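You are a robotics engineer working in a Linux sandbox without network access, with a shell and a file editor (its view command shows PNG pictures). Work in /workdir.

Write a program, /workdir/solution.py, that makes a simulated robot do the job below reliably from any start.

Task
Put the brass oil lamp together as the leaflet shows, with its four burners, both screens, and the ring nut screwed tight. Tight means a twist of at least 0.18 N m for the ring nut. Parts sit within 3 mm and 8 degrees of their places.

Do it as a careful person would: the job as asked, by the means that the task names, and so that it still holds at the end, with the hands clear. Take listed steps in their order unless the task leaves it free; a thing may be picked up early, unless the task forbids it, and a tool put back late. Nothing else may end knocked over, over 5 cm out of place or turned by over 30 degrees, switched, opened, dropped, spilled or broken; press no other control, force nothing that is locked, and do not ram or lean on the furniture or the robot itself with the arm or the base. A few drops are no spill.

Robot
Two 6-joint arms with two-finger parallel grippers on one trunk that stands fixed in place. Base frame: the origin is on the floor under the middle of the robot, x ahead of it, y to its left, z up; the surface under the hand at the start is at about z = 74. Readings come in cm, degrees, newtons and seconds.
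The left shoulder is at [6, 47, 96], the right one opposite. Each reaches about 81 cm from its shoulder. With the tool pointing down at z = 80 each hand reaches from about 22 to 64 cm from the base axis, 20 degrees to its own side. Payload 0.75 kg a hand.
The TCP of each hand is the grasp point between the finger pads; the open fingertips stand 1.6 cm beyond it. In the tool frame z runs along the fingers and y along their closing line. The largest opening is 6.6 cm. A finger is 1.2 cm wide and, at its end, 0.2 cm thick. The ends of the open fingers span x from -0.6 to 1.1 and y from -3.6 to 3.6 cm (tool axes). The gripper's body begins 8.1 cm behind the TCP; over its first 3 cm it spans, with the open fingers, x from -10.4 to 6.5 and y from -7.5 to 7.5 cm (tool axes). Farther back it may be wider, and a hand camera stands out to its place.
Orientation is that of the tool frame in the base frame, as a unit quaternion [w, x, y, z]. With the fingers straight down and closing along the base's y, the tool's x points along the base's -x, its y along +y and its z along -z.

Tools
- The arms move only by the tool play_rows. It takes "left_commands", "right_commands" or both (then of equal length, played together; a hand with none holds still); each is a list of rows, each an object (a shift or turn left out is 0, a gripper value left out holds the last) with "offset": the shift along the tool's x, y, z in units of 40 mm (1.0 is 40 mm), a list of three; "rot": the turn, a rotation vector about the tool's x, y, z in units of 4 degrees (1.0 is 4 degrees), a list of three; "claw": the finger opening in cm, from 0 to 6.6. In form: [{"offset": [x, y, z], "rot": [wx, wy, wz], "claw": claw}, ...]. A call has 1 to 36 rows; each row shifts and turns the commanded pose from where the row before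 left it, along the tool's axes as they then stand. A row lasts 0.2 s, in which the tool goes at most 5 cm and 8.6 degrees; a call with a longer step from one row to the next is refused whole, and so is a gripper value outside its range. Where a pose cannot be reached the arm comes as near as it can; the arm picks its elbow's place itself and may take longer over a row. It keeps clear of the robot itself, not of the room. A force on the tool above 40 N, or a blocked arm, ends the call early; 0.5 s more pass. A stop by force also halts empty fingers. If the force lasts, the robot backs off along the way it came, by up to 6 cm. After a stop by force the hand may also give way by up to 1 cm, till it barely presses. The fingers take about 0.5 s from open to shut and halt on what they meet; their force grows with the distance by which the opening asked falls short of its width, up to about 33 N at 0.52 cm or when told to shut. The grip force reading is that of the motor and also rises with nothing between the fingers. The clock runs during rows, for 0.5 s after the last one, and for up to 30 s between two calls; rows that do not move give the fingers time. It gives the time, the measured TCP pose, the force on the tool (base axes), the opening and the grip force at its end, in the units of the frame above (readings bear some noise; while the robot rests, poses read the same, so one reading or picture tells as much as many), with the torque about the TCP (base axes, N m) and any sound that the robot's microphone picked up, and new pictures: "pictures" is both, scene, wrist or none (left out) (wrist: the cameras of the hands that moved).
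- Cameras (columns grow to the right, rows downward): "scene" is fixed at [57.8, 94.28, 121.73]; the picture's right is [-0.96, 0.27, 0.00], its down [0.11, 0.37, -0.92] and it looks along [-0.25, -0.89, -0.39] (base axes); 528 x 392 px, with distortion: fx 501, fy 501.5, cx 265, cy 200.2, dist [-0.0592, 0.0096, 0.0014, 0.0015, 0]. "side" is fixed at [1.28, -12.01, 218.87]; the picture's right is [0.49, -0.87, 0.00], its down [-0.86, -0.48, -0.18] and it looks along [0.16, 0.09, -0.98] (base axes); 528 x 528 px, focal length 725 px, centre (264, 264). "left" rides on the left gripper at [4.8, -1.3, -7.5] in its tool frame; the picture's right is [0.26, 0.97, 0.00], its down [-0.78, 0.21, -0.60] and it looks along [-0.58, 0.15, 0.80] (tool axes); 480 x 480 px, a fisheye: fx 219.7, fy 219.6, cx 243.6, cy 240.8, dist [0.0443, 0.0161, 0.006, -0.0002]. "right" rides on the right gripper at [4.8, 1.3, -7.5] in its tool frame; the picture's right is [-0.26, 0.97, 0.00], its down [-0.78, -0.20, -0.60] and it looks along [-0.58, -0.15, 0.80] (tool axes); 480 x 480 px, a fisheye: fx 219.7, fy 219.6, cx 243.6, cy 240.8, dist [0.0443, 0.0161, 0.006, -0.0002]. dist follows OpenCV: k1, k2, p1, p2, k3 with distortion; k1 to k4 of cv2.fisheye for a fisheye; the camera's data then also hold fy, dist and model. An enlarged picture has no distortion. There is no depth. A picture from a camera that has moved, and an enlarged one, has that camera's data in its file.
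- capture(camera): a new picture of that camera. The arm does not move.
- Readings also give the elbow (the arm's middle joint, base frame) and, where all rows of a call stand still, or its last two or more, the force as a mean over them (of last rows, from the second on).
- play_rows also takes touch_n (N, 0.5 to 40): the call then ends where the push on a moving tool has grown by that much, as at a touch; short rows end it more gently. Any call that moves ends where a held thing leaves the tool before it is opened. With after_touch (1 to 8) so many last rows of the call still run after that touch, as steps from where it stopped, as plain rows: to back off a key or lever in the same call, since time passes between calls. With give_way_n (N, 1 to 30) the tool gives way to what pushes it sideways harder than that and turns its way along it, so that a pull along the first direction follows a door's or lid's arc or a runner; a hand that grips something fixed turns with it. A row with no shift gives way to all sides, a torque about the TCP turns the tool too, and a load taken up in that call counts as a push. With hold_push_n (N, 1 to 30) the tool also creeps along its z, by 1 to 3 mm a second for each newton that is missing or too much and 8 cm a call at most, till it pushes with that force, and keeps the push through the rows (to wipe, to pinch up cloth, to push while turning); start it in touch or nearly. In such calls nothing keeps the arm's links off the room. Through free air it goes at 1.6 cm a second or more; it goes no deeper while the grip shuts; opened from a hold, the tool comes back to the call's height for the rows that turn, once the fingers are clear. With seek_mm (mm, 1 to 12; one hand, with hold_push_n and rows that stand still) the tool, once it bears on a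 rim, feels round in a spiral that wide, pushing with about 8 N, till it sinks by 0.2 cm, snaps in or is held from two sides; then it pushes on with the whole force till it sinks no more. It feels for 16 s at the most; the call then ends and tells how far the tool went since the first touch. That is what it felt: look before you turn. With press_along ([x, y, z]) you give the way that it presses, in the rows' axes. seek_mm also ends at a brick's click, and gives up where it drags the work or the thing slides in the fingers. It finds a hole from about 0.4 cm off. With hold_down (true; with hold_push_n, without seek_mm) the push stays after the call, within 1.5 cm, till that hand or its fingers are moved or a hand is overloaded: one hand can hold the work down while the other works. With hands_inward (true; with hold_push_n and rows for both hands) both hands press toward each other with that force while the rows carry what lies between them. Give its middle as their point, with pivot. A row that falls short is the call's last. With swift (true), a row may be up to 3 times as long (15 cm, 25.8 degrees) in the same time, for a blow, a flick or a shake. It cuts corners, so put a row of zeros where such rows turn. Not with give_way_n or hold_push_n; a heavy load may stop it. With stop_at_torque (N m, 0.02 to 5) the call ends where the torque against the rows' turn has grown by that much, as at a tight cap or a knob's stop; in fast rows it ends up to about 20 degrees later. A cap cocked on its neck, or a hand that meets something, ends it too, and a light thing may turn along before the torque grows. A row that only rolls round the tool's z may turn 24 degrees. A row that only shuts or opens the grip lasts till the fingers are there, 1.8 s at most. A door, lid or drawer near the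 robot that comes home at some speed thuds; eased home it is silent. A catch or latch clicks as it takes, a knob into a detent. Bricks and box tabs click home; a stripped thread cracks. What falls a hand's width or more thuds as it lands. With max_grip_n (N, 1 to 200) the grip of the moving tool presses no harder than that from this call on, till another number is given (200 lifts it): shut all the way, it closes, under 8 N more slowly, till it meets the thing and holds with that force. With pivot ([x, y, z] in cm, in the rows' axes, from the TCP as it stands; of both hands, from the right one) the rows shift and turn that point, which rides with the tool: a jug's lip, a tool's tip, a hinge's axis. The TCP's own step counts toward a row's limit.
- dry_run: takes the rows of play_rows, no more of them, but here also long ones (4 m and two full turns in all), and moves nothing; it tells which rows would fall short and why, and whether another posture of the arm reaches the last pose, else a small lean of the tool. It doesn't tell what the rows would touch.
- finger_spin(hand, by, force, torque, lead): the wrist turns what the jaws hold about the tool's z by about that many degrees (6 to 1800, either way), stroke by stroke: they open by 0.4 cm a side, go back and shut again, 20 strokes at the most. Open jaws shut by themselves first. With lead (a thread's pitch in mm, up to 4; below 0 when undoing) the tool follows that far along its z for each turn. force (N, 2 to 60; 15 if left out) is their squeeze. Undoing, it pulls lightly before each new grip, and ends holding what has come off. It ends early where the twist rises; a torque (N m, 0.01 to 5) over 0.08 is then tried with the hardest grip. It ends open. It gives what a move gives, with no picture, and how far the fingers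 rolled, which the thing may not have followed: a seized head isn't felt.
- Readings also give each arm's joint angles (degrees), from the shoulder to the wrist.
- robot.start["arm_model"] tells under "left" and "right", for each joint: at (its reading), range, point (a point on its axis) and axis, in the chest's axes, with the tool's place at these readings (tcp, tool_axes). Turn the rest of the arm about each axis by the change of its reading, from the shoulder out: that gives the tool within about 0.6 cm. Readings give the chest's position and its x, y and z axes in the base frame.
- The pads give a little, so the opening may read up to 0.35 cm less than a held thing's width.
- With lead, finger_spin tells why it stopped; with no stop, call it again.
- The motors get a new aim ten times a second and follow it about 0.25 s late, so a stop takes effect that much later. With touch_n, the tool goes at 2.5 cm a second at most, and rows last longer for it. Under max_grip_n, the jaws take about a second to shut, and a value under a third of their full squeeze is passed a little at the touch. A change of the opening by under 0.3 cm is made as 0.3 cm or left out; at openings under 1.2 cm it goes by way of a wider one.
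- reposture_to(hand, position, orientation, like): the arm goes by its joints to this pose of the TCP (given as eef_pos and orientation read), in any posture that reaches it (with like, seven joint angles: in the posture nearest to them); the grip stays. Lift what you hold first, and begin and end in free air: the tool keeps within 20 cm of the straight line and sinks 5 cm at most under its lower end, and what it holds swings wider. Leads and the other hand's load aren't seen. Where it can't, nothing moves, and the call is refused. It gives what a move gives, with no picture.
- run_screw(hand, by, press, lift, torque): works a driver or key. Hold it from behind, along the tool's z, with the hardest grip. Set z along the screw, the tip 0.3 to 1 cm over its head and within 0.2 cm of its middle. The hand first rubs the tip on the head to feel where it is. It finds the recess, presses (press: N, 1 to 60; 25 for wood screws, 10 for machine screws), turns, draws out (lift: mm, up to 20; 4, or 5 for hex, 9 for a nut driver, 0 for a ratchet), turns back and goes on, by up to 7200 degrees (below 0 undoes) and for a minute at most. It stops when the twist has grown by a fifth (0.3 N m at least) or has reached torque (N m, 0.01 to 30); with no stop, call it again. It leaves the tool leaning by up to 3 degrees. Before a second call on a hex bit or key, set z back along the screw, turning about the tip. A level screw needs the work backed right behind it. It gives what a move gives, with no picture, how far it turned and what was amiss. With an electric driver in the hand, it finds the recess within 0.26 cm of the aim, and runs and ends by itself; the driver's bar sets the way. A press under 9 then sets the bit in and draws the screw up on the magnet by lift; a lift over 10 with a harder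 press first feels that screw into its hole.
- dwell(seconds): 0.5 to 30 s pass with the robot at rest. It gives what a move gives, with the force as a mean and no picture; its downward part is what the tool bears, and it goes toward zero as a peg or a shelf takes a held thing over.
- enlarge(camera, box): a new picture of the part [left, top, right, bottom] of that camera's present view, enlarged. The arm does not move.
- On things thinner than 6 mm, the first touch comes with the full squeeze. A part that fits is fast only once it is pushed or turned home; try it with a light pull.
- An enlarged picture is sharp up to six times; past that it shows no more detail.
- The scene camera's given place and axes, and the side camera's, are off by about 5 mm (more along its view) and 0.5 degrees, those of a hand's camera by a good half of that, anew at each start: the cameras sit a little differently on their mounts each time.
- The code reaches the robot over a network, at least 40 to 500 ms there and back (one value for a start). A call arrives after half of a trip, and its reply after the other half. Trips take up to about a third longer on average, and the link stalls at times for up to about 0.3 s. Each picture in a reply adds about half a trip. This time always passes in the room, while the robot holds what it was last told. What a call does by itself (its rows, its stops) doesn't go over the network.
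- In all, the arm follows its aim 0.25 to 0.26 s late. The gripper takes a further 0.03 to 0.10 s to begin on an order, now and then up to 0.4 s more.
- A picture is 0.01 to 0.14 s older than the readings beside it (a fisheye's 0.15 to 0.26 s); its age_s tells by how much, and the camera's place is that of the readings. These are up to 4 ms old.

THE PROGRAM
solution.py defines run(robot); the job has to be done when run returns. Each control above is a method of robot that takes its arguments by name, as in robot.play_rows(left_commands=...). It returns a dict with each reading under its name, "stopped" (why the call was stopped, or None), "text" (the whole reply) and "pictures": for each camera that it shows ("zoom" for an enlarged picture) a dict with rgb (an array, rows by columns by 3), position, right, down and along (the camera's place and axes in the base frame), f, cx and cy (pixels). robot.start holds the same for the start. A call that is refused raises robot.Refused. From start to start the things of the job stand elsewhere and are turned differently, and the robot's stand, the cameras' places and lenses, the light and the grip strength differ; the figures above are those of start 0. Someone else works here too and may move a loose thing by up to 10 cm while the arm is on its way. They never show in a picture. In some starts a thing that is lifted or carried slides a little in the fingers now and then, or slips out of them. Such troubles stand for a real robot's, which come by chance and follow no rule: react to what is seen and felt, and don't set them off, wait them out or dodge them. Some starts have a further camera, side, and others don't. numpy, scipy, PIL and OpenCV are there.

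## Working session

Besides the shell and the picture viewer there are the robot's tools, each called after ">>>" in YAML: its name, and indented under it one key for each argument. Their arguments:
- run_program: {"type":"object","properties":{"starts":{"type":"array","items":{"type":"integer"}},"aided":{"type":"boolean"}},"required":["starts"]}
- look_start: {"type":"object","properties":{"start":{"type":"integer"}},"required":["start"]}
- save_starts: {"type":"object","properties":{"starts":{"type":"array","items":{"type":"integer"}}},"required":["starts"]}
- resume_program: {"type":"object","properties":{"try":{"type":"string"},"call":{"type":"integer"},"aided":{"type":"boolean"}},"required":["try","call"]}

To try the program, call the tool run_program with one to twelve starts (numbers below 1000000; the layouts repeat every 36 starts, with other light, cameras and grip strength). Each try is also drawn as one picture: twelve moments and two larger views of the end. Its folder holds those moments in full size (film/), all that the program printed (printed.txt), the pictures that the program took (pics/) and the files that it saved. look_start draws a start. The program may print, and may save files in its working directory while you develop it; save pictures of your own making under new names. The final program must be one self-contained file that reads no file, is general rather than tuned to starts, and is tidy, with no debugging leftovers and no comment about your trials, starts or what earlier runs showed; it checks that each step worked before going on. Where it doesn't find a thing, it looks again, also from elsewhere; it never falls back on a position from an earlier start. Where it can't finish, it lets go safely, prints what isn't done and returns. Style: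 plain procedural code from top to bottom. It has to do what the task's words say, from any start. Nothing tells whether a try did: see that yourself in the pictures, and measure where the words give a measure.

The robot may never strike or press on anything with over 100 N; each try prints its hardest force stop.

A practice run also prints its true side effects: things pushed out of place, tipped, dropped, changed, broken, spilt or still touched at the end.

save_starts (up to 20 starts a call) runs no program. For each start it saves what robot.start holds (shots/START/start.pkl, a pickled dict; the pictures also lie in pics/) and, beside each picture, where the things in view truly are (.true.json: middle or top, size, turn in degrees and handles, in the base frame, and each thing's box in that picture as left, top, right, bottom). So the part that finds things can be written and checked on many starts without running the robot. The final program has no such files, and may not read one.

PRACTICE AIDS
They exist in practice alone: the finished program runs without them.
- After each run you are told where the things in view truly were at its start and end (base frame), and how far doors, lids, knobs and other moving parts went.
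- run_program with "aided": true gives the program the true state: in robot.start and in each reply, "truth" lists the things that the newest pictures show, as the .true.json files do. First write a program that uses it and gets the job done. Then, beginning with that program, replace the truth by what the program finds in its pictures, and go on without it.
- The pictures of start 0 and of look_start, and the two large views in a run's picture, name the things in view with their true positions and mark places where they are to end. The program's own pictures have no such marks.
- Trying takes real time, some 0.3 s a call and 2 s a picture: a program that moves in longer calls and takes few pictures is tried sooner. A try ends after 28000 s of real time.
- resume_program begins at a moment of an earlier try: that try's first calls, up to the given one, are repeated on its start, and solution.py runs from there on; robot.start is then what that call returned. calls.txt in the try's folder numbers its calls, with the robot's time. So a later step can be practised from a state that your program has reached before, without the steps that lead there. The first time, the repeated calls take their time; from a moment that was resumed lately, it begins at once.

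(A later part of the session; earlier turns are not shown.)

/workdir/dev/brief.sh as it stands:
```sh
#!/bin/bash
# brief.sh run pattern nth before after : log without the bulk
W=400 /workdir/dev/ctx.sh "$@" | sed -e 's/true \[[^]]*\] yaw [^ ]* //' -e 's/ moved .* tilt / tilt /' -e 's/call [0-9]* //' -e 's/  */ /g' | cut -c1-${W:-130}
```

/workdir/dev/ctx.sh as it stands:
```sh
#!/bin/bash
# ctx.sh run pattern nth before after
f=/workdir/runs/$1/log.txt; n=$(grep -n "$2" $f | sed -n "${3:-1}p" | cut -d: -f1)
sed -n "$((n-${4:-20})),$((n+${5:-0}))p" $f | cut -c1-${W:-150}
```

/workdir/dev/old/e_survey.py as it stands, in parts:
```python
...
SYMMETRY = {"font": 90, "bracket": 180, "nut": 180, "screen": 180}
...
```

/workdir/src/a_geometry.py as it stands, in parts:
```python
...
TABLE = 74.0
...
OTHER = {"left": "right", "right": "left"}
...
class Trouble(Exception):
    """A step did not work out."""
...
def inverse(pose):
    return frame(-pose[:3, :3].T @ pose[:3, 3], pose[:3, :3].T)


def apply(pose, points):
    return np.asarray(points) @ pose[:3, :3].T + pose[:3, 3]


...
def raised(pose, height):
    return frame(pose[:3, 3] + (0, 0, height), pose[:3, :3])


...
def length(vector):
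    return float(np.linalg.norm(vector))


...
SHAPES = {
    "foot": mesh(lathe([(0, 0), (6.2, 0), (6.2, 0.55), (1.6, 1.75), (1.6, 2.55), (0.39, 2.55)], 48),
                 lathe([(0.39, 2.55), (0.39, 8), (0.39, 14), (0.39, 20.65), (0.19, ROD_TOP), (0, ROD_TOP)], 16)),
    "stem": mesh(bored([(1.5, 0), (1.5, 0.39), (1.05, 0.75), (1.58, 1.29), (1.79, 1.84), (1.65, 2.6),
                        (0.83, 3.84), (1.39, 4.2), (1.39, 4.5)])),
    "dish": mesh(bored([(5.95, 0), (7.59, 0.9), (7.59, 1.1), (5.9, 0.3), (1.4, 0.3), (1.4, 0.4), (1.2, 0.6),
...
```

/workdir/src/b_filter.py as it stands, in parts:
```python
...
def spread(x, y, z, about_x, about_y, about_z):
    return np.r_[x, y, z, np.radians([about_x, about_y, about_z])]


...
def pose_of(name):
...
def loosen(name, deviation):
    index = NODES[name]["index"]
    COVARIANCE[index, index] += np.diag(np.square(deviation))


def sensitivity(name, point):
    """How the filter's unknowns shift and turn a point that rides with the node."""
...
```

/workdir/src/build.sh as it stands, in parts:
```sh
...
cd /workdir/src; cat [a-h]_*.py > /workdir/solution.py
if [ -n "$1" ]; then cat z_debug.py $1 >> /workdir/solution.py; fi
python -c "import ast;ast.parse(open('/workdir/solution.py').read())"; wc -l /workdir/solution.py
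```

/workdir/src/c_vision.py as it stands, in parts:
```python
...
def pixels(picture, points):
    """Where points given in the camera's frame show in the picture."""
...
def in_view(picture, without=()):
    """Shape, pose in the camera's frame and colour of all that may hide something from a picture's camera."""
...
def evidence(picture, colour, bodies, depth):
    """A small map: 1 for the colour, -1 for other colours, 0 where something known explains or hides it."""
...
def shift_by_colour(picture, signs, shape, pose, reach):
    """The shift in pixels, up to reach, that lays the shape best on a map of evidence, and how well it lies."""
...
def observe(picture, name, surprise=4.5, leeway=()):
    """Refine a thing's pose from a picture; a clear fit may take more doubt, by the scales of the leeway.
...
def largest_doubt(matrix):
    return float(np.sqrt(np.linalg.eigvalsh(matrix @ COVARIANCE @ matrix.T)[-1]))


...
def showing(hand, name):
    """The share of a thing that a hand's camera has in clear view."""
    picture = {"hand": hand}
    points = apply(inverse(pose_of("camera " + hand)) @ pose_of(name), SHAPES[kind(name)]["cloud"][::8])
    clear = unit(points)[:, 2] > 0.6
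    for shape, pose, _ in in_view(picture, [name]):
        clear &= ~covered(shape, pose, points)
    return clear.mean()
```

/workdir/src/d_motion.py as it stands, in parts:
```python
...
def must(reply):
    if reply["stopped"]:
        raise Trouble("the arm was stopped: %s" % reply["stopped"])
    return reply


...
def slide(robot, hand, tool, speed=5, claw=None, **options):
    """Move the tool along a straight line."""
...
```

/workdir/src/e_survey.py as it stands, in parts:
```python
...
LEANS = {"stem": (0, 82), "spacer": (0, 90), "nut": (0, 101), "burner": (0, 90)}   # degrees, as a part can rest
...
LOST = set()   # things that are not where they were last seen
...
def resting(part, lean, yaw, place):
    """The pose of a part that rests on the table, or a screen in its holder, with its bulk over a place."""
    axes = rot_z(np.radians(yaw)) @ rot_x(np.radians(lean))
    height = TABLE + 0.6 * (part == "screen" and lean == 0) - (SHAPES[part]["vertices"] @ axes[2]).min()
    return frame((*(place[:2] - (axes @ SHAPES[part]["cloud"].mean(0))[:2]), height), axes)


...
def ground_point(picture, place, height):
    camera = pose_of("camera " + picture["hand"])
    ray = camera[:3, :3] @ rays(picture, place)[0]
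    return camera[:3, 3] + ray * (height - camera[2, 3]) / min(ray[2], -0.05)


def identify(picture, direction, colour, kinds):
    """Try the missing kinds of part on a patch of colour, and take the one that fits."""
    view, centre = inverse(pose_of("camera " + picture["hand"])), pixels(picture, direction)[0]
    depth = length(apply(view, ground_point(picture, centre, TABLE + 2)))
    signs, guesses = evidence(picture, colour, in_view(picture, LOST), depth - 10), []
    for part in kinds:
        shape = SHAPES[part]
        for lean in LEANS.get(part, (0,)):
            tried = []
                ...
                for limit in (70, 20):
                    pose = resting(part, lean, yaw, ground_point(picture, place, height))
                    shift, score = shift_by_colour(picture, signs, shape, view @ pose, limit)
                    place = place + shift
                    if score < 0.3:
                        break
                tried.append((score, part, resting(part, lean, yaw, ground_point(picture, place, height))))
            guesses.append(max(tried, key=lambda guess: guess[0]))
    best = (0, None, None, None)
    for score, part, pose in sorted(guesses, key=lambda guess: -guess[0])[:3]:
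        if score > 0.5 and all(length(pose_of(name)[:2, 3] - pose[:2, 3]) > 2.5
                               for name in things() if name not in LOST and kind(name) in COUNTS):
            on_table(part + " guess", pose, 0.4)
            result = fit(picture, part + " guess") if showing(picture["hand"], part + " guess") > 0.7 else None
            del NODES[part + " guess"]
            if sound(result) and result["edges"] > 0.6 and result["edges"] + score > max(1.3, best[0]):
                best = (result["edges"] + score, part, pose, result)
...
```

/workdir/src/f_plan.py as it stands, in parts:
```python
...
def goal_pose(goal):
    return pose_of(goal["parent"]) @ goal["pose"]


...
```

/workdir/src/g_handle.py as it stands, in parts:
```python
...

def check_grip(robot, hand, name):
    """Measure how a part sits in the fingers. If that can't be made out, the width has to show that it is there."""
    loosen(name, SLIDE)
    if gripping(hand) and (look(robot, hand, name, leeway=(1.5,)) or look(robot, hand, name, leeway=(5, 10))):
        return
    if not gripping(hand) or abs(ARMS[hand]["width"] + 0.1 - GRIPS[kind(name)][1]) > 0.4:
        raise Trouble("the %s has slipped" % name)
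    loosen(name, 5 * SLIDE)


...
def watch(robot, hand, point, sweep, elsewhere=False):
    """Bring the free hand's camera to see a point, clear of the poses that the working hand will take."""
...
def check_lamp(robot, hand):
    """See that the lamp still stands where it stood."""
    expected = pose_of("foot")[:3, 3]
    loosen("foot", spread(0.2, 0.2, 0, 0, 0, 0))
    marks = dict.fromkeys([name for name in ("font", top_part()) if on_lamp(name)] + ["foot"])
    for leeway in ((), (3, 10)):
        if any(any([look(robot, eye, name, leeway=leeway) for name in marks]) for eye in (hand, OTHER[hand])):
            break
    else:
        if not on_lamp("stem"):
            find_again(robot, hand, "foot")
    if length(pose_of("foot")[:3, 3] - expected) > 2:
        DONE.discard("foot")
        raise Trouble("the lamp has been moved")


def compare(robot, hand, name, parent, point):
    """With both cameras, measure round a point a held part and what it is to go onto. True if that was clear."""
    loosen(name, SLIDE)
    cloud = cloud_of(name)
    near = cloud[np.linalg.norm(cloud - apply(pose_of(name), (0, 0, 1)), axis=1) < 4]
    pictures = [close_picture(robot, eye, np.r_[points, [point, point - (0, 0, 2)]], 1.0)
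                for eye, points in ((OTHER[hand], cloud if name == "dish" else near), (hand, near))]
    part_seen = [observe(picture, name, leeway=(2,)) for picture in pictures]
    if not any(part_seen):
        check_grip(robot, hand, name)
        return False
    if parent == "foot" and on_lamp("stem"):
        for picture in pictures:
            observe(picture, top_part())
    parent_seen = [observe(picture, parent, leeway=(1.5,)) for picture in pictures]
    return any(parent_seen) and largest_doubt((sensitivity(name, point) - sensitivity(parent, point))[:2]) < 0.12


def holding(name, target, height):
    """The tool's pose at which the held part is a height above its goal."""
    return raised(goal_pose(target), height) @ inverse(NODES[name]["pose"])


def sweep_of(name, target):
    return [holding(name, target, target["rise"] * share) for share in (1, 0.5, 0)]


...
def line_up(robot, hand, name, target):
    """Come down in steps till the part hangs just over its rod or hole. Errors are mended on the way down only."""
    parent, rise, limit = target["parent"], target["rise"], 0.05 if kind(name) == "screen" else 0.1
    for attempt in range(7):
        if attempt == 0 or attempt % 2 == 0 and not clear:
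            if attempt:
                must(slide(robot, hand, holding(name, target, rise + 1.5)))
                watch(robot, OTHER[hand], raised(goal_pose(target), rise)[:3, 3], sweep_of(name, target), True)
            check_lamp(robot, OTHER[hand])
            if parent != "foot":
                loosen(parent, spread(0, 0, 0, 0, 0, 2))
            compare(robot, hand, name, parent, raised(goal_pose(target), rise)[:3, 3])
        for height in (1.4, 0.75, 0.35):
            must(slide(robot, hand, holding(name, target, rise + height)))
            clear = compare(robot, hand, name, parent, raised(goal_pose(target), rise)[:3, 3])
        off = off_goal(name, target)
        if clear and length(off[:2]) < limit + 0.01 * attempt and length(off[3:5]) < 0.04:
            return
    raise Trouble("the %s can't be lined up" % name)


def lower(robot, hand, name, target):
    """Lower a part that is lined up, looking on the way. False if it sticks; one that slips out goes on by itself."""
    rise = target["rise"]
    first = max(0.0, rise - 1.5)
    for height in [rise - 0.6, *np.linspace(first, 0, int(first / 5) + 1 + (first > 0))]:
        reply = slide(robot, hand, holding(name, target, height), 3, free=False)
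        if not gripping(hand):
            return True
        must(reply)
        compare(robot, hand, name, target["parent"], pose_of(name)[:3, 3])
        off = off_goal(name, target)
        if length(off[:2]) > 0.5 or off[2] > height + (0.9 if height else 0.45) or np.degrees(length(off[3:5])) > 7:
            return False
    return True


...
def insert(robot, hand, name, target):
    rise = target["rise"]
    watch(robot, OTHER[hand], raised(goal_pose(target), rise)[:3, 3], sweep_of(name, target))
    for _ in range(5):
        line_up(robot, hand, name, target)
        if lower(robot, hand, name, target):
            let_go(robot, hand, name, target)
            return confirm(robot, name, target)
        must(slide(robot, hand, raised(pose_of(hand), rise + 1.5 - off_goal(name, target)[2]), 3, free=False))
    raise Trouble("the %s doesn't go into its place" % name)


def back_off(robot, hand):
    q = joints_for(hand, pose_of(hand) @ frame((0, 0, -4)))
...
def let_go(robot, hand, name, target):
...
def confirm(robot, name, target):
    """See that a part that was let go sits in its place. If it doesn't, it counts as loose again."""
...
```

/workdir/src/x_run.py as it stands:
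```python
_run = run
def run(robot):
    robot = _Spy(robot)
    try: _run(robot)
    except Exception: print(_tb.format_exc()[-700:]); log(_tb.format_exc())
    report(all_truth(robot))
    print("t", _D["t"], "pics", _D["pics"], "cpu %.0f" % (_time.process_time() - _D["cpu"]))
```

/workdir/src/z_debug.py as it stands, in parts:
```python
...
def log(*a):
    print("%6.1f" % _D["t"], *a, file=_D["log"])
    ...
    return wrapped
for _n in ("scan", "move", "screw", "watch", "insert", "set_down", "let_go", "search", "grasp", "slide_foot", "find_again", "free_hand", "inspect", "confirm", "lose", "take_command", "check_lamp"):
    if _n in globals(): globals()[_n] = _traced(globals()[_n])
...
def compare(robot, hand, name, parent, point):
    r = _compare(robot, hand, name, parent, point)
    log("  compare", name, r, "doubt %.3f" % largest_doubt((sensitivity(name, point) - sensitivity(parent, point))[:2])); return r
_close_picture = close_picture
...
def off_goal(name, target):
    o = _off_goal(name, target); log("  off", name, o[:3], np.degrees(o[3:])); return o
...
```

```bash
cd /workdir; for r in 026_start0 026_start2; do grep "compare\|> watch\|> move\|> let_go" runs/$r/log.txt | awk '/> move/{printf "\n%s:", $4} /watch/{printf " W"} /let_go/{printf " |"} /compare/{printf " %s%s", $NF, ($(NF-2)=="True"?"":"!")}'; done; echo; dev/brief.sh 026_start0 "can't be lined" 1 230 0 | grep -A1 "> watch"
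```

```text
 |
stem: W 0.053 0.040 0.035 0.034 0.034 0.034 0.035 0.037 0.035 0.036 |
dish: W 0.171! 0.153! 0.142! 0.137! 0.135! 0.133! 0.132! W 0.142! 0.133! 0.129! 0.125! 0.125! 0.125! 0.124! W 0.137! 0.130! 0.126! 0.124! 0.124! 0.124! 0.124! W 0.134! 0.128! 0.124! 0.122! |
dish: W 0.164! 0.147! 0.138! 0.132! 0.131! 0.130! 0.129! W 0.110 0.103 0.101 0.102 0.096 0.093 0.071 0.065 0.064 |
font: W 0.073 0.066 0.064 0.063 0.062 0.060 0.054! 0.039 0.044 |
burner: W 0.048 0.035 0.032 0.029 0.031 0.033 |
burner: W 0.056 0.035 0.030 0.028 0.035 0.030 0.028 0.029 0.033 |
burner: W 0.049 0.036 0.031 0.028 0.030 0.031 |
burner: W 0.048 0.036 0.031 0.029 0.030 0.031 |
lid: W 0.042 0.035 0.033 0.032 0.032 0.031 0.027 0.029 |
bracket:
stem: W 0.054 0.041 0.036 0.034 0.034 0.035 0.035 0.036 0.034 0.036 |
dish: W 0.172! 0.150! 0.138! 0.131! 0.129! 0.128! 0.127! W 0.139! 0.128! 0.124! 0.120! 0.122! 0.122! 0.122! W 0.132! 0.124! 0.120! 0.118 0.115 0.114 0.039 0.039 0.041 |
font: W 0.051 0.044 0.041 0.040 0.043 0.043 0.039 0.032 0.041 |
burner: W 0.049 0.037 0.032 0.030 0.031 0.033 |
burner: W 0.049 0.035 0.031 0.029 0.030 0.033 |
burner: W 0.048 0.035 0.030 0.028 0.030 0.032 |
burner: W 0.052 0.039 0.033 0.030 0.031 0.032 |
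lid: W 0.042 0.034 0.033 0.033 0.032 0.031 0.028 0.029 |
bracket: W 0.040 0.034 0.031 0.031 0.032 0.033 0.033 |
spacer: W 0.050 0.037 0.033 0.032 0.032 0.032 0.032 |
nut: |
nut: W 0.049 0.036 0.033 0.030 0.032! 0.032! | W
screen: W 0.045 0.035 0.031 0.031 0.030 0.031 |
screen: W 0.045 0.037 0.034 0.032 0.036 0.033 0.032 0.033 0.034 |
 260.2 > watch right True
 263.9 move right [ 17.26 -13.74 99.03] az 45 tilt 55 miss [-0.06 0.01 0.03] 0.4 F [-1.8, 8.7, -0.4] w 6.56
--
 278.0 > watch right True
 281.7 move right [12.34 0.05 99.14] az -15 tilt 55 miss [ 0.05 -0. 0.11] 0.2 F [3.2, -13.9, -0.7] w 6.56
--
 295.3 > watch right True
 298.9 move right [ 17.37 -13.65 99.1 ] az 45 tilt 55 miss [0.07 0.08 0.07] 0.3 F [-2.4, 9.4, -1.5] w 6.56
```

```bash
cd /workdir/src; python - <<'E'
s=open('e_survey.py').read()
a=s.index('def identify'); b=s.index('    best = (0, None, None, None)')
s=s[:a]+'''def laid_on(picture, signs, centre, part, lean, yaw):
    """How well a part that rests with a lean and a yaw can be laid on a patch of evidence, and its pose then."""
    view, shape, place = inverse(pose_of("camera " + picture["hand"])), SHAPES[part], centre
    height = apply(resting(part, lean, yaw, np.zeros(2)), shape["cloud"].mean(0))[2]
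    for limit in (70, 20):
        pose = resting(part, lean, yaw, ground_point(picture, place, height))
        shift, score = shift_by_colour(picture, signs, shape, view @ pose, limit)
        place = place + shift
        if score < 0.3:
            break
    return score, yaw, resting(part, lean, yaw, ground_point(picture, place, height))


def identify(picture, direction, colour, kinds):
    """Try the missing kinds of part on a patch of colour, and take the one that fits."""
    view, centre = inverse(pose_of("camera " + picture["hand"])), pixels(picture, direction)[0]
    depth = length(apply(view, ground_point(picture, centre, TABLE + 2)))
    signs, guesses = evidence(picture, colour, in_view(picture, LOST), depth - 10), []
    for part in kinds:
        for lean in LEANS.get(part, (0,)):
            period, pitch = (360, 20) if lean else (SYMMETRY.get(part, 0), 10)
            yaws = range(0, period + 1, pitch)
            for _ in range(2 if period else 1):
                score, yaw, pose = max((laid_on(picture, signs, centre, part, lean, yaw) for yaw in yaws),
                                       key=lambda guess: guess[0])
                yaws = yaw + pitch * np.array([-0.33, 0, 0.33])
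            guesses.append((score, part, pose))
'''+s[b:]
open('e_survey.py','w').write(s)

s=open('c_vision.py').read()
s=s.replace('''    for shape, pose, _ in in_view(picture, [name]):''','''    for shape, pose, _ in in_view(picture, [name, *LOST]):''')
open('c_vision.py','w').write(s)

s=open('g_handle.py').read()
s=s.replace('''    loosen("foot", spread(0.2, 0.2, 0, 0, 0, 0))
    marks''','''    marks''')
s=s.replace('''measure round a point a held part and what it is to go onto. True if that was clear."""''','''measure round a point a held part and what it is to go onto. Gives the doubt that is left."""''')
s=s.replace('''        check_grip(robot, hand, name)
        return False
''','''        check_grip(robot, hand, name)
        return np.inf
''')
s=s.replace('''    parent_seen = [observe(picture, parent, leeway=(1.5,)) for picture in pictures]
    return any(parent_seen) and largest_doubt((sensitivity(name, point) - sensitivity(parent, point))[:2]) < 0.12
''','''    if not any([observe(picture, parent, leeway=(1.5,)) for picture in pictures]):
        return np.inf
    return largest_doubt((sensitivity(name, point) - sensitivity(parent, point))[:2])
''')
a=s.index('    for attempt in range(7):'); b=s.index('''    raise Trouble("the %s can't be lined up"''')
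s=s[:a]+'''    if parent != "foot":
        loosen(parent, spread(0, 0, 0, 0, 0, 2))
    clear = False
    for attempt in range(7):
        if not clear:
            if attempt:
                must(slide(robot, hand, holding(name, target, rise + 1.5)))
                compare(robot, hand, name, parent, mouth_of(target))
            watch(robot, OTHER[hand], mouth_of(target), [holding(name, target, rise * k) for k in (1, 0.5, 0)], attempt > 0)
            check_lamp(robot, OTHER[hand])
            compare(robot, hand, name, parent, mouth_of(target))
        for height in (1.4, 0.75, 0.35):
            must(slide(robot, hand, holding(name, target, rise + height)))
            clear = compare(robot, hand, name, parent, mouth_of(target)) < 0.11 + 0.01 * attempt
        off = off_goal(name, target)
        if clear and length(off[:2]) < limit + 0.01 * attempt and length(off[3:5]) < 0.04:
            return
'''+s[b:]
s=s.replace('''def sweep_of(name, target):
    return [holding(name, target, target["rise"] * share) for share in (1, 0.5, 0)]
''','''def mouth_of(target):
    """The top of the rod, or the mouth of the hole, by which a goal is reached."""
    return raised(goal_pose(target), target["rise"])[:3, 3]
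''')
s=s.replace('''    rise = target["rise"]
    watch(robot, OTHER[hand], raised(goal_pose(target), rise)[:3, 3], sweep_of(name, target))
    for _ in range(5):
        line_up(robot, hand, name, target)
        if lower(robot, hand, name, target):
            let_go(robot, hand, name, target)
            return confirm(robot, name, target)
        must(slide(robot, hand, raised(pose_of(hand), rise + 1.5 - off_goal(name, target)[2]), 3, free=False))
''','''    for _ in range(5):
        line_up(robot, hand, name, target)
        seated = lower(robot, hand, name, target)
        loosen("foot", spread(0.15, 0.15, 0, 0, 0, 0))   # the lamp may have been drawn aside a little
        if seated:
            let_go(robot, hand, name, target)
            return confirm(robot, name, target)
        height = target["rise"] + 1.5 - off_goal(name, target)[2]
        must(slide(robot, hand, raised(pose_of(hand), height), 3, free=False))
''')
open('g_handle.py','w').write(s)
s=open('z_debug.py').read()
s=s.replace('''log("  compare", name, r, "doubt %.3f" % largest_doubt((sensitivity(name, point) - sensitivity(parent, point))[:2])); return r''','''log("  compare", name, "%.3f" % r); return r''')
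s=s.replace('"check_lamp"):','"check_lamp", "lower"):')
open('z_debug.py','w').write(s)
E
./build.sh x_run.py; cd ..; dev/brief.sh 026_start2 "compare nut False" 1 14 26
```

```text
2026 /workdir/solution.py
 847.8 -> foot at [38.11 9.75 74.01] tilt 0 err [-0.09 -0.15 0.06]
 847.8 compare nut True doubt 0.030
 847.8 off nut [-0.03 0.05 1.04] [-0.08 0.06 0.3 ]
 850.7 move right [37.54 9.29 99.41] az 43 tilt 57 miss [ 0.04 -0. 0.07] 0.1 F [0.1, 3.2, 4.4] w 4.08
 850.7 fit f663 pic 359 left nut: e0.72 f0.80 s0.6 n181
 850.7 -> nut at [38.15 9.76 94.56] tilt 1 err [-0.04 -0.24 -0.03]
 850.7 fit f664 pic 360 right nut: e0.82 f0.94 s0.4 n211
 850.7 -> nut at [38.15 9.75 94.56] tilt 1 err [-0.04 -0.24 -0.04]
 850.7 fit f665 pic 359 left spacer: e0.70 f0.90 s0.4 n273
 850.7 -> spacer at [38.11 9.78 91.02] tilt 0 err [-0.09 -0.13 0.07]
 850.7 fit f666 pic 360 right spacer: e0.74 f0.96 s0.7 n230
 850.7 -> spacer at [38.11 9.77 91.02] tilt 0 err [-0.09 -0.13 0.07]
 850.7 fit f667 pic 359 left foot: none
 850.7 fit f668 pic 360 right foot: none
 850.7 compare nut False doubt 0.032
 850.7 off nut [0.04 0.01 0.18] [-0.03 0.17 0.02]
 852.7 move right [37.51 9.3 99.31] az 43 tilt 57 miss [0.01 0.01 0.08] 0.3 F [-2.1, -0.2, 5.3] w 4.08
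 852.7 fit f669 pic 361 left nut: e0.72 f0.81 s0.8 n180
 852.7 -> nut at [38.11 9.77 94.44] tilt 0 err [-0.08 -0.24 -0.05]
 852.7 fit f670 pic 362 right nut: e0.82 f0.93 s0.4 n205
 852.7 -> nut at [38.11 9.77 94.44] tilt 0 err [-0.08 -0.24 -0.05]
 852.7 fit f671 pic 361 left spacer: e0.68 f0.91 s0.5 n149
 852.7 -> spacer at [38.11 9.78 91.01] tilt 0 err [-0.09 -0.13 0.06]
 852.7 fit f672 pic 362 right spacer: e0.73 f0.95 s0.5 n232
 852.7 -> spacer at [38.11 9.78 91.02] tilt 0 err [-0.09 -0.13 0.07]
 852.7 fit f673 pic 361 left foot: none
 852.7 fit f674 pic 362 right foot: none
 852.7 compare nut False doubt 0.032
 852.7 off nut [-0. 0.02 0.06] [ 0.18 0.06 -0.1 ]
 852.7 > let_go right nut
 854.8 jaws right 5.23 -> 5.17 0.1 [1.5, 3.9, 4.0]
 856.9 move right [ 35.12 7.12 101.42] az 43 tilt 57 miss [ 0.11 0.02 -0.04] 0.1 F [6.0, 15.0, -1.8] w 5.17
 856.9 > confirm nut
 856.9 fit f675 pic 363 left nut: e0.78 f0.86 s0.5 n200
 856.9 -> nut at [38.11 9.75 94.43] tilt 0 err [-0.08 -0.28 -0.06]
 856.9 fit f676 pic 364 right nut: e0.83 f0.93 s0.5 n225
 856.9 -> nut at [38.11 9.76 94.44] tilt 0 err [-0.09 -0.26 -0.05]
 856.9 off nut [-0. 0. 0.05] [0.4 0.03 0.01]
 856.9 STATE 15tightening call 626
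 856.9 == work_on tightening cpu 214
 856.9 > screw
```

>>> run_program:
  starts: [9,10,11,12,13,14,15,16]
  aided: true

```text
start 9: the program ran to its end; ended at 1261 s after 873 calls; force stops 0; side effects: none; picture: runs/027_start9/film.png
truly, at the start (base frame, cm): lamp foot middle [51.6, -6.8, 84.5], turned -15.0 degrees; baluster stem middle [40.0, -9.7, 76.2], turned -165.0 degrees; drip dish middle [37.0, 35.8, 75.2], turned -109.0 degrees; oil font middle [50.6, 16.3, 76.1], turned 169.0 degrees; wick burner middle [34.7, 14.1, 75.6], turned -141.0 degrees; wick burner middle [44.2, -35.4, 75.6], turned 82.0 degrees; wick burner middle [35.6, -34.9, 75.6], turned 168.0 degrees; wick burner middle [39.2, -2.9, 75.6], turned -167.0 degrees; copper lid middle [62.8, 31.0, 74.9], turned -114.0 degrees; screen bracket middle [57.1, -33.0, 74.7], turned 88.0 degrees; ball spacer middle [44.7, -43.5, 75.4], turned 35.0 degrees; green screen middle [44.4, -20.8, 78.2], turned -88.0 degrees; green screen middle [44.7, -26.8, 78.2], turned -88.0 degrees; ring nut middle [29.2, -35.8, 74.9], turned -140.0 degrees; burner holder middle [38.8, -23.7, 74.8], turned -88.0 degrees; leaflet middle [73.9, 2.3, 87.3], turned -93.0 degrees
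truly, at the end (base frame, cm): lamp foot middle [33.0, -5.7, 84.5], turned -12.0 degrees; baluster stem middle [33.0, -5.7, 78.8], turned 44.0 degrees; drip dish middle [33.0, -5.7, 82.3], turned 146.0 degrees; oil font middle [33.0, -5.6, 85.6], turned 134.0 degrees; wick burner middle [26.8, -5.5, 87.1], turned -142.0 degrees; wick burner middle [32.9, -11.8, 87.1], turned 126.0 degrees; wick burner middle [39.1, -5.8, 87.1], turned -117.0 degrees; wick burner middle [33.1, 0.6, 87.1], turned -168.0 degrees; copper lid middle [33.0, -5.7, 88.6], turned -160.0 degrees; screen bracket middle [32.9, -5.6, 90.2], turned 134.0 degrees; ball spacer middle [33.0, -5.6, 92.3], turned 110.0 degrees; green screen middle [27.7, -0.2, 93.4], turned -46.0 degrees; green screen middle [38.2, -11.2, 93.4], turned -46.0 degrees; ring nut middle [32.9, -5.7, 96.7], turned -174.0 degrees; burner holder middle [38.8, -23.8, 74.8], turned -88.0 degrees
the lamp is put together
t 1260.2 pics 470 cpu 224

start 10: the program ran to its end; ended at 1239 s after 899 calls; force stops 0; side effects: none; picture: runs/027_start10/film.png
truly, at the start (base frame, cm): lamp foot middle [52.9, 2.9, 84.5], turned -82.0 degrees; baluster stem middle [39.8, 30.8, 76.2], turned 30.0 degrees; drip dish middle [39.1, 47.0, 75.2], turned 12.0 degrees; oil font middle [50.0, 18.2, 76.1], turned 164.0 degrees; wick burner middle [32.9, 15.7, 75.6], turned 147.0 degrees; wick burner middle [40.6, -28.5, 75.6], turned -6.0 degrees; wick burner middle [36.3, 9.6, 75.6], turned -33.0 degrees; wick burner middle [32.1, -37.3, 75.6], turned 102.0 degrees; copper lid middle [55.9, 31.6, 74.9], turned -113.0 degrees; screen bracket middle [58.1, -21.5, 74.7], turned -88.0 degrees; ball spacer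 middle [49.0, -32.5, 75.4], turned 137.0 degrees; green screen middle [51.2, -13.4, 78.2], turned -92.0 degrees; green screen middle [50.9, -19.4, 78.2], turned -92.0 degrees; ring nut middle [31.2, -16.6, 74.9], turned 90.0 degrees; burner holder middle [45.3, -15.9, 74.8], turned -92.0 degrees; leaflet middle [78.1, 11.2, 87.3], turned -79.0 degrees
truly, at the end (base frame, cm): lamp foot middle [34.6, 3.5, 84.5], turned -85.0 degrees; baluster stem middle [34.5, 3.5, 78.8], turned 30.0 degrees; drip dish middle [34.5, 3.5, 82.3], turned 11.0 degrees; oil font middle [34.5, 3.5, 85.6], turned 163.0 degrees; wick burner middle [31.7, 9.0, 87.1], turned 174.0 degrees; wick burner middle [37.4, -2.0, 87.1], turned 44.0 degrees; wick burner middle [29.0, 0.6, 87.1], turned -51.0 degrees; wick burner middle [40.0, 6.4, 87.1], turned 115.0 degrees; copper lid middle [34.5, 3.5, 88.6], turned -159.0 degrees; screen bracket middle [34.6, 3.5, 90.2], turned 163.0 degrees; ball spacer middle [34.5, 3.5, 92.3], turned 177.0 degrees; green screen middle [27.4, 5.7, 93.4], turned -17.0 degrees; green screen middle [41.8, 1.3, 93.4], turned -17.0 degrees; ring nut middle [34.5, 3.5, 96.7], turned 166.0 degrees; burner holder middle [45.3, -16.0, 74.8], turned -93.0 degrees
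the spacer is not between the fingers
the lamp is put together
t 1238.8 pics 478 cpu 239

start 11: the program ran to its end; ended at 1269 s after 795 calls; force stops 0; side effects: none; picture: runs/027_start11/film.png
truly, at the start (base frame, cm): lamp foot middle [53.4, 5.4, 84.5], turned 104.0 degrees; baluster stem middle [30.4, 6.7, 76.2], turned -178.0 degrees; drip dish middle [37.9, 36.3, 75.2], turned -91.0 degrees; oil font middle [60.7, 29.1, 76.1], turned -176.0 degrees; wick burner middle [37.5, 4.9, 75.6], turned -132.0 degrees; wick burner middle [32.9, -29.1, 75.6], turned -40.0 degrees; wick burner middle [31.3, -33.4, 75.6], turned 16.0 degrees; wick burner middle [40.3, -27.9, 75.6], turned 103.0 degrees; copper lid middle [54.4, 44.6, 74.9], turned -117.0 degrees; screen bracket middle [55.7, -28.6, 74.7], turned -172.0 degrees; ball spacer middle [31.8, -24.2, 75.4], turned 84.0 degrees; green screen middle [48.2, -10.4, 78.2], turned -88.0 degrees; green screen middle [48.4, -16.4, 78.2], turned -88.0 degrees; ring nut middle [64.8, -15.9, 74.9], turned 65.0 degrees; burner holder middle [42.5, -13.4, 74.8], turned -88.0 degrees
truly, at the end (base frame, cm): lamp foot middle [34.6, 5.8, 84.5], turned 102.0 degrees; baluster stem middle [34.6, 5.8, 78.8], turned -178.0 degrees; drip dish middle [34.6, 5.8, 82.3], turned 88.0 degrees; oil font middle [34.6, 5.8, 85.6], turned 132.0 degrees; wick burner middle [34.2, -0.5, 87.1], turned -154.0 degrees; wick burner middle [40.8, 5.5, 87.1], turned -44.0 degrees; wick burner middle [34.9, 11.9, 87.1], turned -70.0 degrees; wick burner middle [28.4, 6.1, 87.1], turned 116.0 degrees; copper lid middle [34.6, 5.8, 88.6], turned -178.0 degrees; screen bracket middle [34.6, 5.8, 90.2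], turned -49.0 degrees; ball spacer middle [34.6, 5.8, 92.3], turned 52.0 degrees; green screen middle [48.2, -10.4, 78.2], turned -88.0 degrees; green screen middle [48.4, -16.4, 78.2], turned -88.0 degrees; ring nut middle [34.6, 5.8, 97.5], turned 83.0 degrees; burner holder middle [42.5, -13.4, 74.8], turned -88.0 degrees
a pose is beyond the right arm
the nut can't be put down as it is held
the nut can't be put down as it is held
the nut can't be put down as it is held
not found: nut
not found: nut
not done: nut, tightening, screen 1, screen 2, inspection
t 1267.7 pics 445 cpu 226

start 12: the program ran to its end; ended at 1341 s after 823 calls; force stops 2, the hardest at 40 N; side effects: none; picture: runs/027_start12/film.png
truly, at the start (base frame, cm): lamp foot middle [38.8, 3.8, 84.5], turned 42.0 degrees; baluster stem middle [58.2, 0.8, 76.2], turned -23.0 degrees; drip dish middle [41.1, 29.6, 75.2], turned 93.0 degrees; oil font middle [69.8, 24.2, 76.1], turned 76.0 degrees; wick burner middle [61.5, -36.0, 75.6], turned -3.0 degrees; wick burner middle [59.0, -17.2, 75.6], turned -46.0 degrees; wick burner middle [65.4, -27.6, 75.6], turned -149.0 degrees; wick burner middle [36.4, -35.9, 75.6], turned 100.0 degrees; copper lid middle [57.4, 27.5, 74.9], turned -72.0 degrees; screen bracket middle [52.9, -10.2, 74.7], turned 91.0 degrees; ball spacer middle [30.2, -26.1, 75.4], turned -65.0 degrees; green screen middle [49.0, -23.8, 78.2], turned -91.0 degrees; green screen middle [48.8, -29.8, 78.2], turned -91.0 degrees; ring nut middle [65.8, -10.3, 74.9], turned 34.0 degrees; burner holder middle [43.1, -26.4, 74.8], turned -91.0 degrees
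truly, at the end (base frame, cm): lamp foot middle [34.9, -5.4, 84.5], turned 43.0 degrees; baluster stem middle [34.9, -5.4, 78.8], turned -111.0 degrees; drip dish middle [34.9, -5.4, 82.3], turned -56.0 degrees; oil font middle [34.9, -5.5, 85.6], turned 47.0 degrees; wick burner middle [28.7, -5.7, 87.1], turned 45.0 degrees; wick burner middle [41.1, -5.3, 87.1], turned 45.0 degrees; wick burner middle [35.1, -11.7, 87.1], turned -102.0 degrees; wick burner middle [34.7, 0.7, 87.1], turned 176.0 degrees; copper lid middle [34.9, -5.5, 88.6], turned -116.0 degrees; screen bracket middle [34.9, -5.4, 90.2], turned 137.0 degrees; ball spacer middle [34.9, -5.4, 92.3], turned 11.0 degrees; green screen middle [49.0, -23.8, 78.2], turned -91.0 degrees; green screen middle [48.8, -29.8, 78.2], turned -91.0 degrees; ring nut middle [65.8, -10.3, 74.9], turned 34.0 degrees; burner holder middle [43.1, -26.4, 74.8], turned -91.0 degrees
the lamp has been moved
the arm was stopped: stopped in row 9 (left hand): the arm was blocked; the commanded pose is now the measured one
the arm was stopped: stopped in row 8 (left hand): the force on the tool passed its limit at 40 N (the readings are from after the stop); the commanded pose is now the measured one
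the arm was stopped: stopped in row 8 (left hand): the arm was blocked; the commanded pose is now the measured one
the arm was stopped: stopped in row 7 (left hand): the force on the tool passed its limit at 40 N (the readings are from after the stop); the commanded pose is now the measured one
the arm was stopped: stopped in row 6 (left hand): the arm was blocked; the commanded pose is now the measured one
the burner 1 can't be lined up
no hand can take the nut
no hand can take the nut
no hand can take the nut
no hand can take the nut
no hand can take the nut
not done: nut, tightening, screen 1, screen 2, inspection
t 1340.1 pics 446 cpu 252

start 13: the program ran to its end; ended at 380 s after 165 calls; force stops 0; side effects: none; picture: runs/027_start13/film.png
truly, at the start (base frame, cm): lamp foot middle [43.5, 9.0, 84.5], turned -90.0 degrees; baluster stem middle [26.8, 6.7, 76.2], turned -72.0 degrees; drip dish middle [34.2, 50.7, 75.2], turned -135.0 degrees; oil font middle [43.6, 25.4, 76.1], turned -138.0 degrees; wick burner middle [24.7, -5.3, 75.6], turned 66.0 degrees; wick burner middle [37.3, -18.7, 75.6], turned 17.0 degrees; wick burner middle [35.8, -23.8, 75.6], turned 82.0 degrees; wick burner middle [59.6, -13.1, 75.6], turned -144.0 degrees; copper lid middle [60.3, 41.3, 74.9], turned -55.0 degrees; screen bracket middle [55.0, 2.4, 74.7], turned -90.0 degrees; ball spacer middle [30.7, -22.8, 75.4], turned 157.0 degrees; green screen middle [42.9, -5.6, 78.2], turned -91.0 degrees; green screen middle [42.8, -11.6, 78.2], turned -91.0 degrees; ring nut middle [47.1, -24.8, 74.9], turned 22.0 degrees; burner holder middle [37.1, -8.2, 74.8], turned -91.0 degrees
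truly, at the end (base frame, cm): lamp foot middle [32.1, 9.7, 84.5], turned -92.0 degrees; baluster stem middle [38.6, -16.2, 75.8], turned -6.0 degrees; drip dish middle [34.2, 50.7, 75.2], turned -135.0 degrees; oil font middle [43.6, 25.4, 76.1], turned -138.0 degrees; wick burner middle [24.7, -5.3, 75.6], turned 66.0 degrees; wick burner middle [37.3, -18.7, 75.6], turned 17.0 degrees; wick burner middle [35.8, -23.8, 75.6], turned 82.0 degrees; wick burner middle [59.6, -13.1, 75.6], turned -144.0 degrees; copper lid middle [60.3, 41.3, 74.9], turned -55.0 degrees; screen bracket middle [55.0, 2.4, 74.7], turned -90.0 degrees; ball spacer middle [30.7, -22.8, 75.4], turned 157.0 degrees; green screen middle [42.9, -5.6, 78.2], turned -91.0 degrees; green screen middle [42.8, -11.6, 78.2], turned -91.0 degrees; ring nut middle [47.1, -24.8, 74.9], turned 22.0 degrees
the arm was stopped: stopped in row 10 (right hand): the held thing left the tool; the commanded pose is now the measured one
no hand can take the stem
no hand can take the stem
no hand can take the stem
no hand can take the stem
no hand can take the stem
not done: stem, dish, font, burner 1, burner 2, burner 3, burner 4, lid, bracket, spacer, nut, tightening, screen 1, screen 2, inspection
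t 379.4 pics 85 cpu 203

start 14: the program ran to its end; ended at 1451 s after 970 calls; force stops 0; side effects: none; picture: runs/027_start14/film.png
truly, at the start (base frame, cm): lamp foot middle [56.7, 7.6, 84.5], turned 32.0 degrees; baluster stem middle [35.4, 6.1, 76.2], turned -138.0 degrees; drip dish middle [41.9, 43.4, 75.2], turned -173.0 degrees; oil font middle [56.3, 26.3, 76.1], turned 0.0 degrees; wick burner middle [43.4, 17.0, 75.6], turned -112.0 degrees; wick burner middle [60.0, -28.2, 75.6], turned 155.0 degrees; wick burner middle [43.9, 9.9, 75.6], turned 102.0 degrees; wick burner middle [61.2, -6.1, 75.6], turned -76.0 degrees; copper lid middle [65.9, 37.5, 74.9], turned -61.0 degrees; screen bracket middle [49.4, -22.4, 74.7], turned 169.0 degrees; ball spacer middle [36.4, -24.4, 75.4], turned -69.0 degrees; green screen middle [47.5, -8.8, 78.2], turned -98.0 degrees; green screen middle [46.6, -14.8, 78.2], turned -98.0 degrees; ring nut middle [54.6, -6.8, 74.9], turned 124.0 degrees; burner holder middle [41.4, -10.7, 74.8], turned -98.0 degrees
truly, at the end (base frame, cm): lamp foot middle [34.1, 6.2, 84.5], turned 31.0 degrees; baluster stem middle [34.1, 6.2, 78.8], turned -168.0 degrees; drip dish middle [34.1, 6.1, 82.3], turned -8.0 degrees; oil font middle [34.1, 6.1, 85.6], turned -14.0 degrees; wick burner middle [39.4, 9.3, 87.1], turned -112.0 degrees; wick burner middle [28.8, 2.9, 87.1], turned -174.0 degrees; wick burner middle [30.9, 11.4, 87.1], turned 88.0 degrees; wick burner middle [37.3, 0.8, 87.1], turned -61.0 degrees; copper lid middle [34.1, 6.2, 88.6], turned -106.0 degrees; screen bracket middle [34.1, 6.2, 90.2], turned 168.0 degrees; ball spacer middle [34.1, 6.2, 92.3], turned -102.0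 degrees; green screen middle [41.5, 4.7, 93.4], turned -12.0 degrees; green screen middle [26.9, 7.6, 93.4], turned -12.0 degrees; ring nut middle [34.0, 6.2, 96.7], turned 171.0 degrees
the arm was stopped: stopped in row 11 (left hand): the held thing left the tool; the commanded pose is now the measured one
the lamp is put together
t 1450.8 pics 529 cpu 274

start 15: the program ran to its end; ended at 360 s after 262 calls; force stops 0; side effects: none; picture: runs/027_start15/film.png
truly, at the start (base frame, cm): lamp foot middle [38.4, 6.1, 84.5], turned 82.0 degrees; baluster stem middle [52.4, 23.2, 76.2], turned 43.0 degrees; drip dish middle [34.3, 53.4, 75.2], turned 138.0 degrees; oil font middle [39.3, 24.2, 76.1], turned -154.0 degrees; wick burner middle [40.6, -23.7, 75.6], turned 173.0 degrees; wick burner middle [26.5, -1.6, 75.6], turned 160.0 degrees; wick burner middle [28.8, -31.5, 75.6], turned -158.0 degrees; wick burner middle [36.0, -26.9, 75.6], turned 55.0 degrees; copper lid middle [59.2, 44.9, 74.9], turned -104.0 degrees; screen bracket middle [54.2, 4.2, 74.7], turned -98.0 degrees; ball spacer middle [48.3, -28.4, 75.4], turned 126.0 degrees; green screen middle [45.5, -10.4, 78.2], turned -88.0 degrees; green screen middle [45.7, -16.4, 78.2], turned -88.0 degrees; ring nut middle [59.1, -14.7, 74.9], turned -46.0 degrees; burner holder middle [39.8, -13.3, 74.8], turned -88.0 degrees; leaflet middle [76.8, 11.7, 87.3], turned -97.0 degrees
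truly, at the end (base frame, cm): lamp foot middle [38.4, 6.1, 84.5], turned 82.0 degrees; baluster stem middle [52.4, 23.2, 76.2], turned 43.0 degrees; drip dish middle [34.3, 53.4, 75.2], turned 138.0 degrees; oil font middle [39.3, 24.2, 76.1], turned -154.0 degrees; wick burner middle [40.6, -23.7, 75.6], turned 173.0 degrees; wick burner middle [26.5, -1.6, 75.6], turned 160.0 degrees; wick burner middle [28.8, -31.5, 75.6], turned -158.0 degrees; wick burner middle [36.0, -26.9, 75.6], turned 55.0 degrees; copper lid middle [59.2, 44.9, 74.9], turned -104.0 degrees; screen bracket middle [54.2, 4.2, 74.7], turned -98.0 degrees; ball spacer middle [48.3, -28.4, 75.4], turned 126.0 degrees; green screen middle [45.5, -10.4, 78.2], turned -88.0 degrees; green screen middle [45.7, -16.4, 78.2], turned -88.0 degrees; ring nut middle [59.1, -14.7, 74.9], turned -46.0 degrees; burner holder middle [39.8, -13.3, 74.8], turned -88.0 degrees
not found: burner
not found: burner
not done: survey, foot, stem, dish, font, burner 1, burner 2, burner 3, burner 4, lid, bracket, spacer, nut, tightening, screen 1, screen 2, inspection
t 358.8 pics 190 cpu 71

start 16: the program ran to its end; ended at 1427 s after 820 calls; force stops 0; side effects: none; picture: runs/027_start16/film.png
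truly, at the start (base frame, cm): lamp foot middle [39.2, 9.0, 84.5], turned -101.0 degrees; baluster stem middle [41.9, -11.6, 76.2], turned -93.0 degrees; drip dish middle [40.1, 35.5, 75.2], turned -23.0 degrees; oil font middle [58.6, 12.6, 76.1], turned -65.0 degrees; wick burner middle [50.0, -0.9, 75.6], turned 57.0 degrees; wick burner middle [58.5, -12.4, 75.6], turned 161.0 degrees; wick burner middle [39.2, -37.2, 75.6], turned 90.0 degrees; wick burner middle [47.7, -9.2, 75.6], turned -79.0 degrees; copper lid middle [59.4, 34.1, 74.9], turned -81.0 degrees; screen bracket middle [52.0, -40.4, 74.7], turned -29.0 degrees; ball spacer middle [34.4, -34.2, 75.4], turned -3.0 degrees; green screen middle [55.8, -21.7, 78.2], turned -98.0 degrees; green screen middle [55.0, -27.6, 78.2], turned -98.0 degrees; ring nut middle [58.5, -4.6, 74.9], turned 132.0 degrees; burner holder middle [49.8, -23.6, 74.8], turned -98.0 degrees; leaflet middle [77.4, -13.5, 87.3], turned -89.0 degrees
truly, at the end (base frame, cm): lamp foot middle [34.7, -5.1, 84.5], turned -100.0 degrees; baluster stem middle [34.7, -5.0, 78.8], turned 102.0 degrees; drip dish middle [34.7, -5.1, 82.3], turned -8.0 degrees; oil font middle [34.7, -5.1, 85.6], turned -104.0 degrees; wick burner middle [31.5, 0.2, 87.1], turned 92.0 degrees; wick burner middle [29.5, -8.3, 87.1], turned -169.0 degrees; wick burner middle [37.9, -10.4, 87.1], turned 166.0 degrees; wick burner middle [40.0, -1.9, 87.1], turned -48.0 degrees; copper lid middle [34.7, -5.1, 88.6], turned -120.0 degrees; screen bracket middle [34.7, -5.1, 90.2], turned -14.0 degrees; ball spacer middle [34.7, -5.1, 92.3], turned 57.0 degrees; green screen middle [27.2, -3.2, 93.4], turned -14.0 degrees; green screen middle [42.0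, -6.9, 93.4], turned -14.0 degrees; ring nut middle [34.8, -5.1, 96.7], turned -38.0 degrees; burner holder middle [49.8, -23.7, 74.8], turned -98.0 degrees
the lamp is put together
t 1426.2 pics 435 cpu 231
```

```bash
cd /workdir; ls; ls src dev; wc -l src/*.py; ls runs | tail -20
```

```text
dev
pics
runs
shots
solution.py
src
start0
dev:
P1.pkl
brief.sh
camerr.pkl
ctx.sh
d1.py
d2.py
e1.py
e2.py
e3.py
f1.py
f2.py
f3.py
f4.py
f5.py
f6.py
f7.py
f8.py
fit_bracket.png
fit_burner.png
fit_dish.png
fit_font.png
fit_foot.png
fit_lid.png
fit_nut.png
fit_spacer.png
fit_stem.png
fr1.py
fr2.py
fr3.py
g.png
g1.py
g2.png
g_handle_old.txt
grid.py
h1.py
j1.py
j2.py
j3.py
j4.py
j5.py
k1.py
k2.py
kin.py
lay.png
leaf.png
lib.py
m_scene.png
m_side.png
models0.py
mont.py
o1.txt
o2.txt
old
p1.py
p2.py
p3.py
p_2.txt
p_23.txt
pic.py
pp.py
r1.py
r2.py
r3.py
r4.py
replay.py
s1.py
s2.py
s3.py
s4.py
s5.py
t1.py
truth.py
vis0.py

src:
a_geometry.py
b_filter.py
build.sh
c_vision.py
d_motion.py
e_survey.py
f_plan.py
g_handle.py
h_main.py
x_cal.py
x_fr.py
x_hand.py
x_j1.py
x_j2.py
x_run.py
x_survey.py
x_t1.py
x_t2.py
z_debug.py
   248 src/a_geometry.py
   125 src/b_filter.py
   344 src/c_vision.py
   228 src/d_motion.py
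   205 src/e_survey.py
   261 src/f_plan.py
   390 src/g_handle.py
   104 src/h_main.py
    44 src/x_cal.py
    24 src/x_fr.py
    13 src/x_hand.py
    14 src/x_j1.py
    21 src/x_j2.py
     7 src/x_run.py
     7 src/x_survey.py
    17 src/x_t1.py
    72 src/x_t2.py
   114 src/z_debug.py
  2238 total
022_start8
023_start0
023_start11
023_start13
023_start2
023_start6
023_start8
024_start6
024_start8
025_start8
026_start0
026_start2
027_start10
027_start11
027_start12
027_start13
027_start14
027_start15
027_start16
027_start9
```

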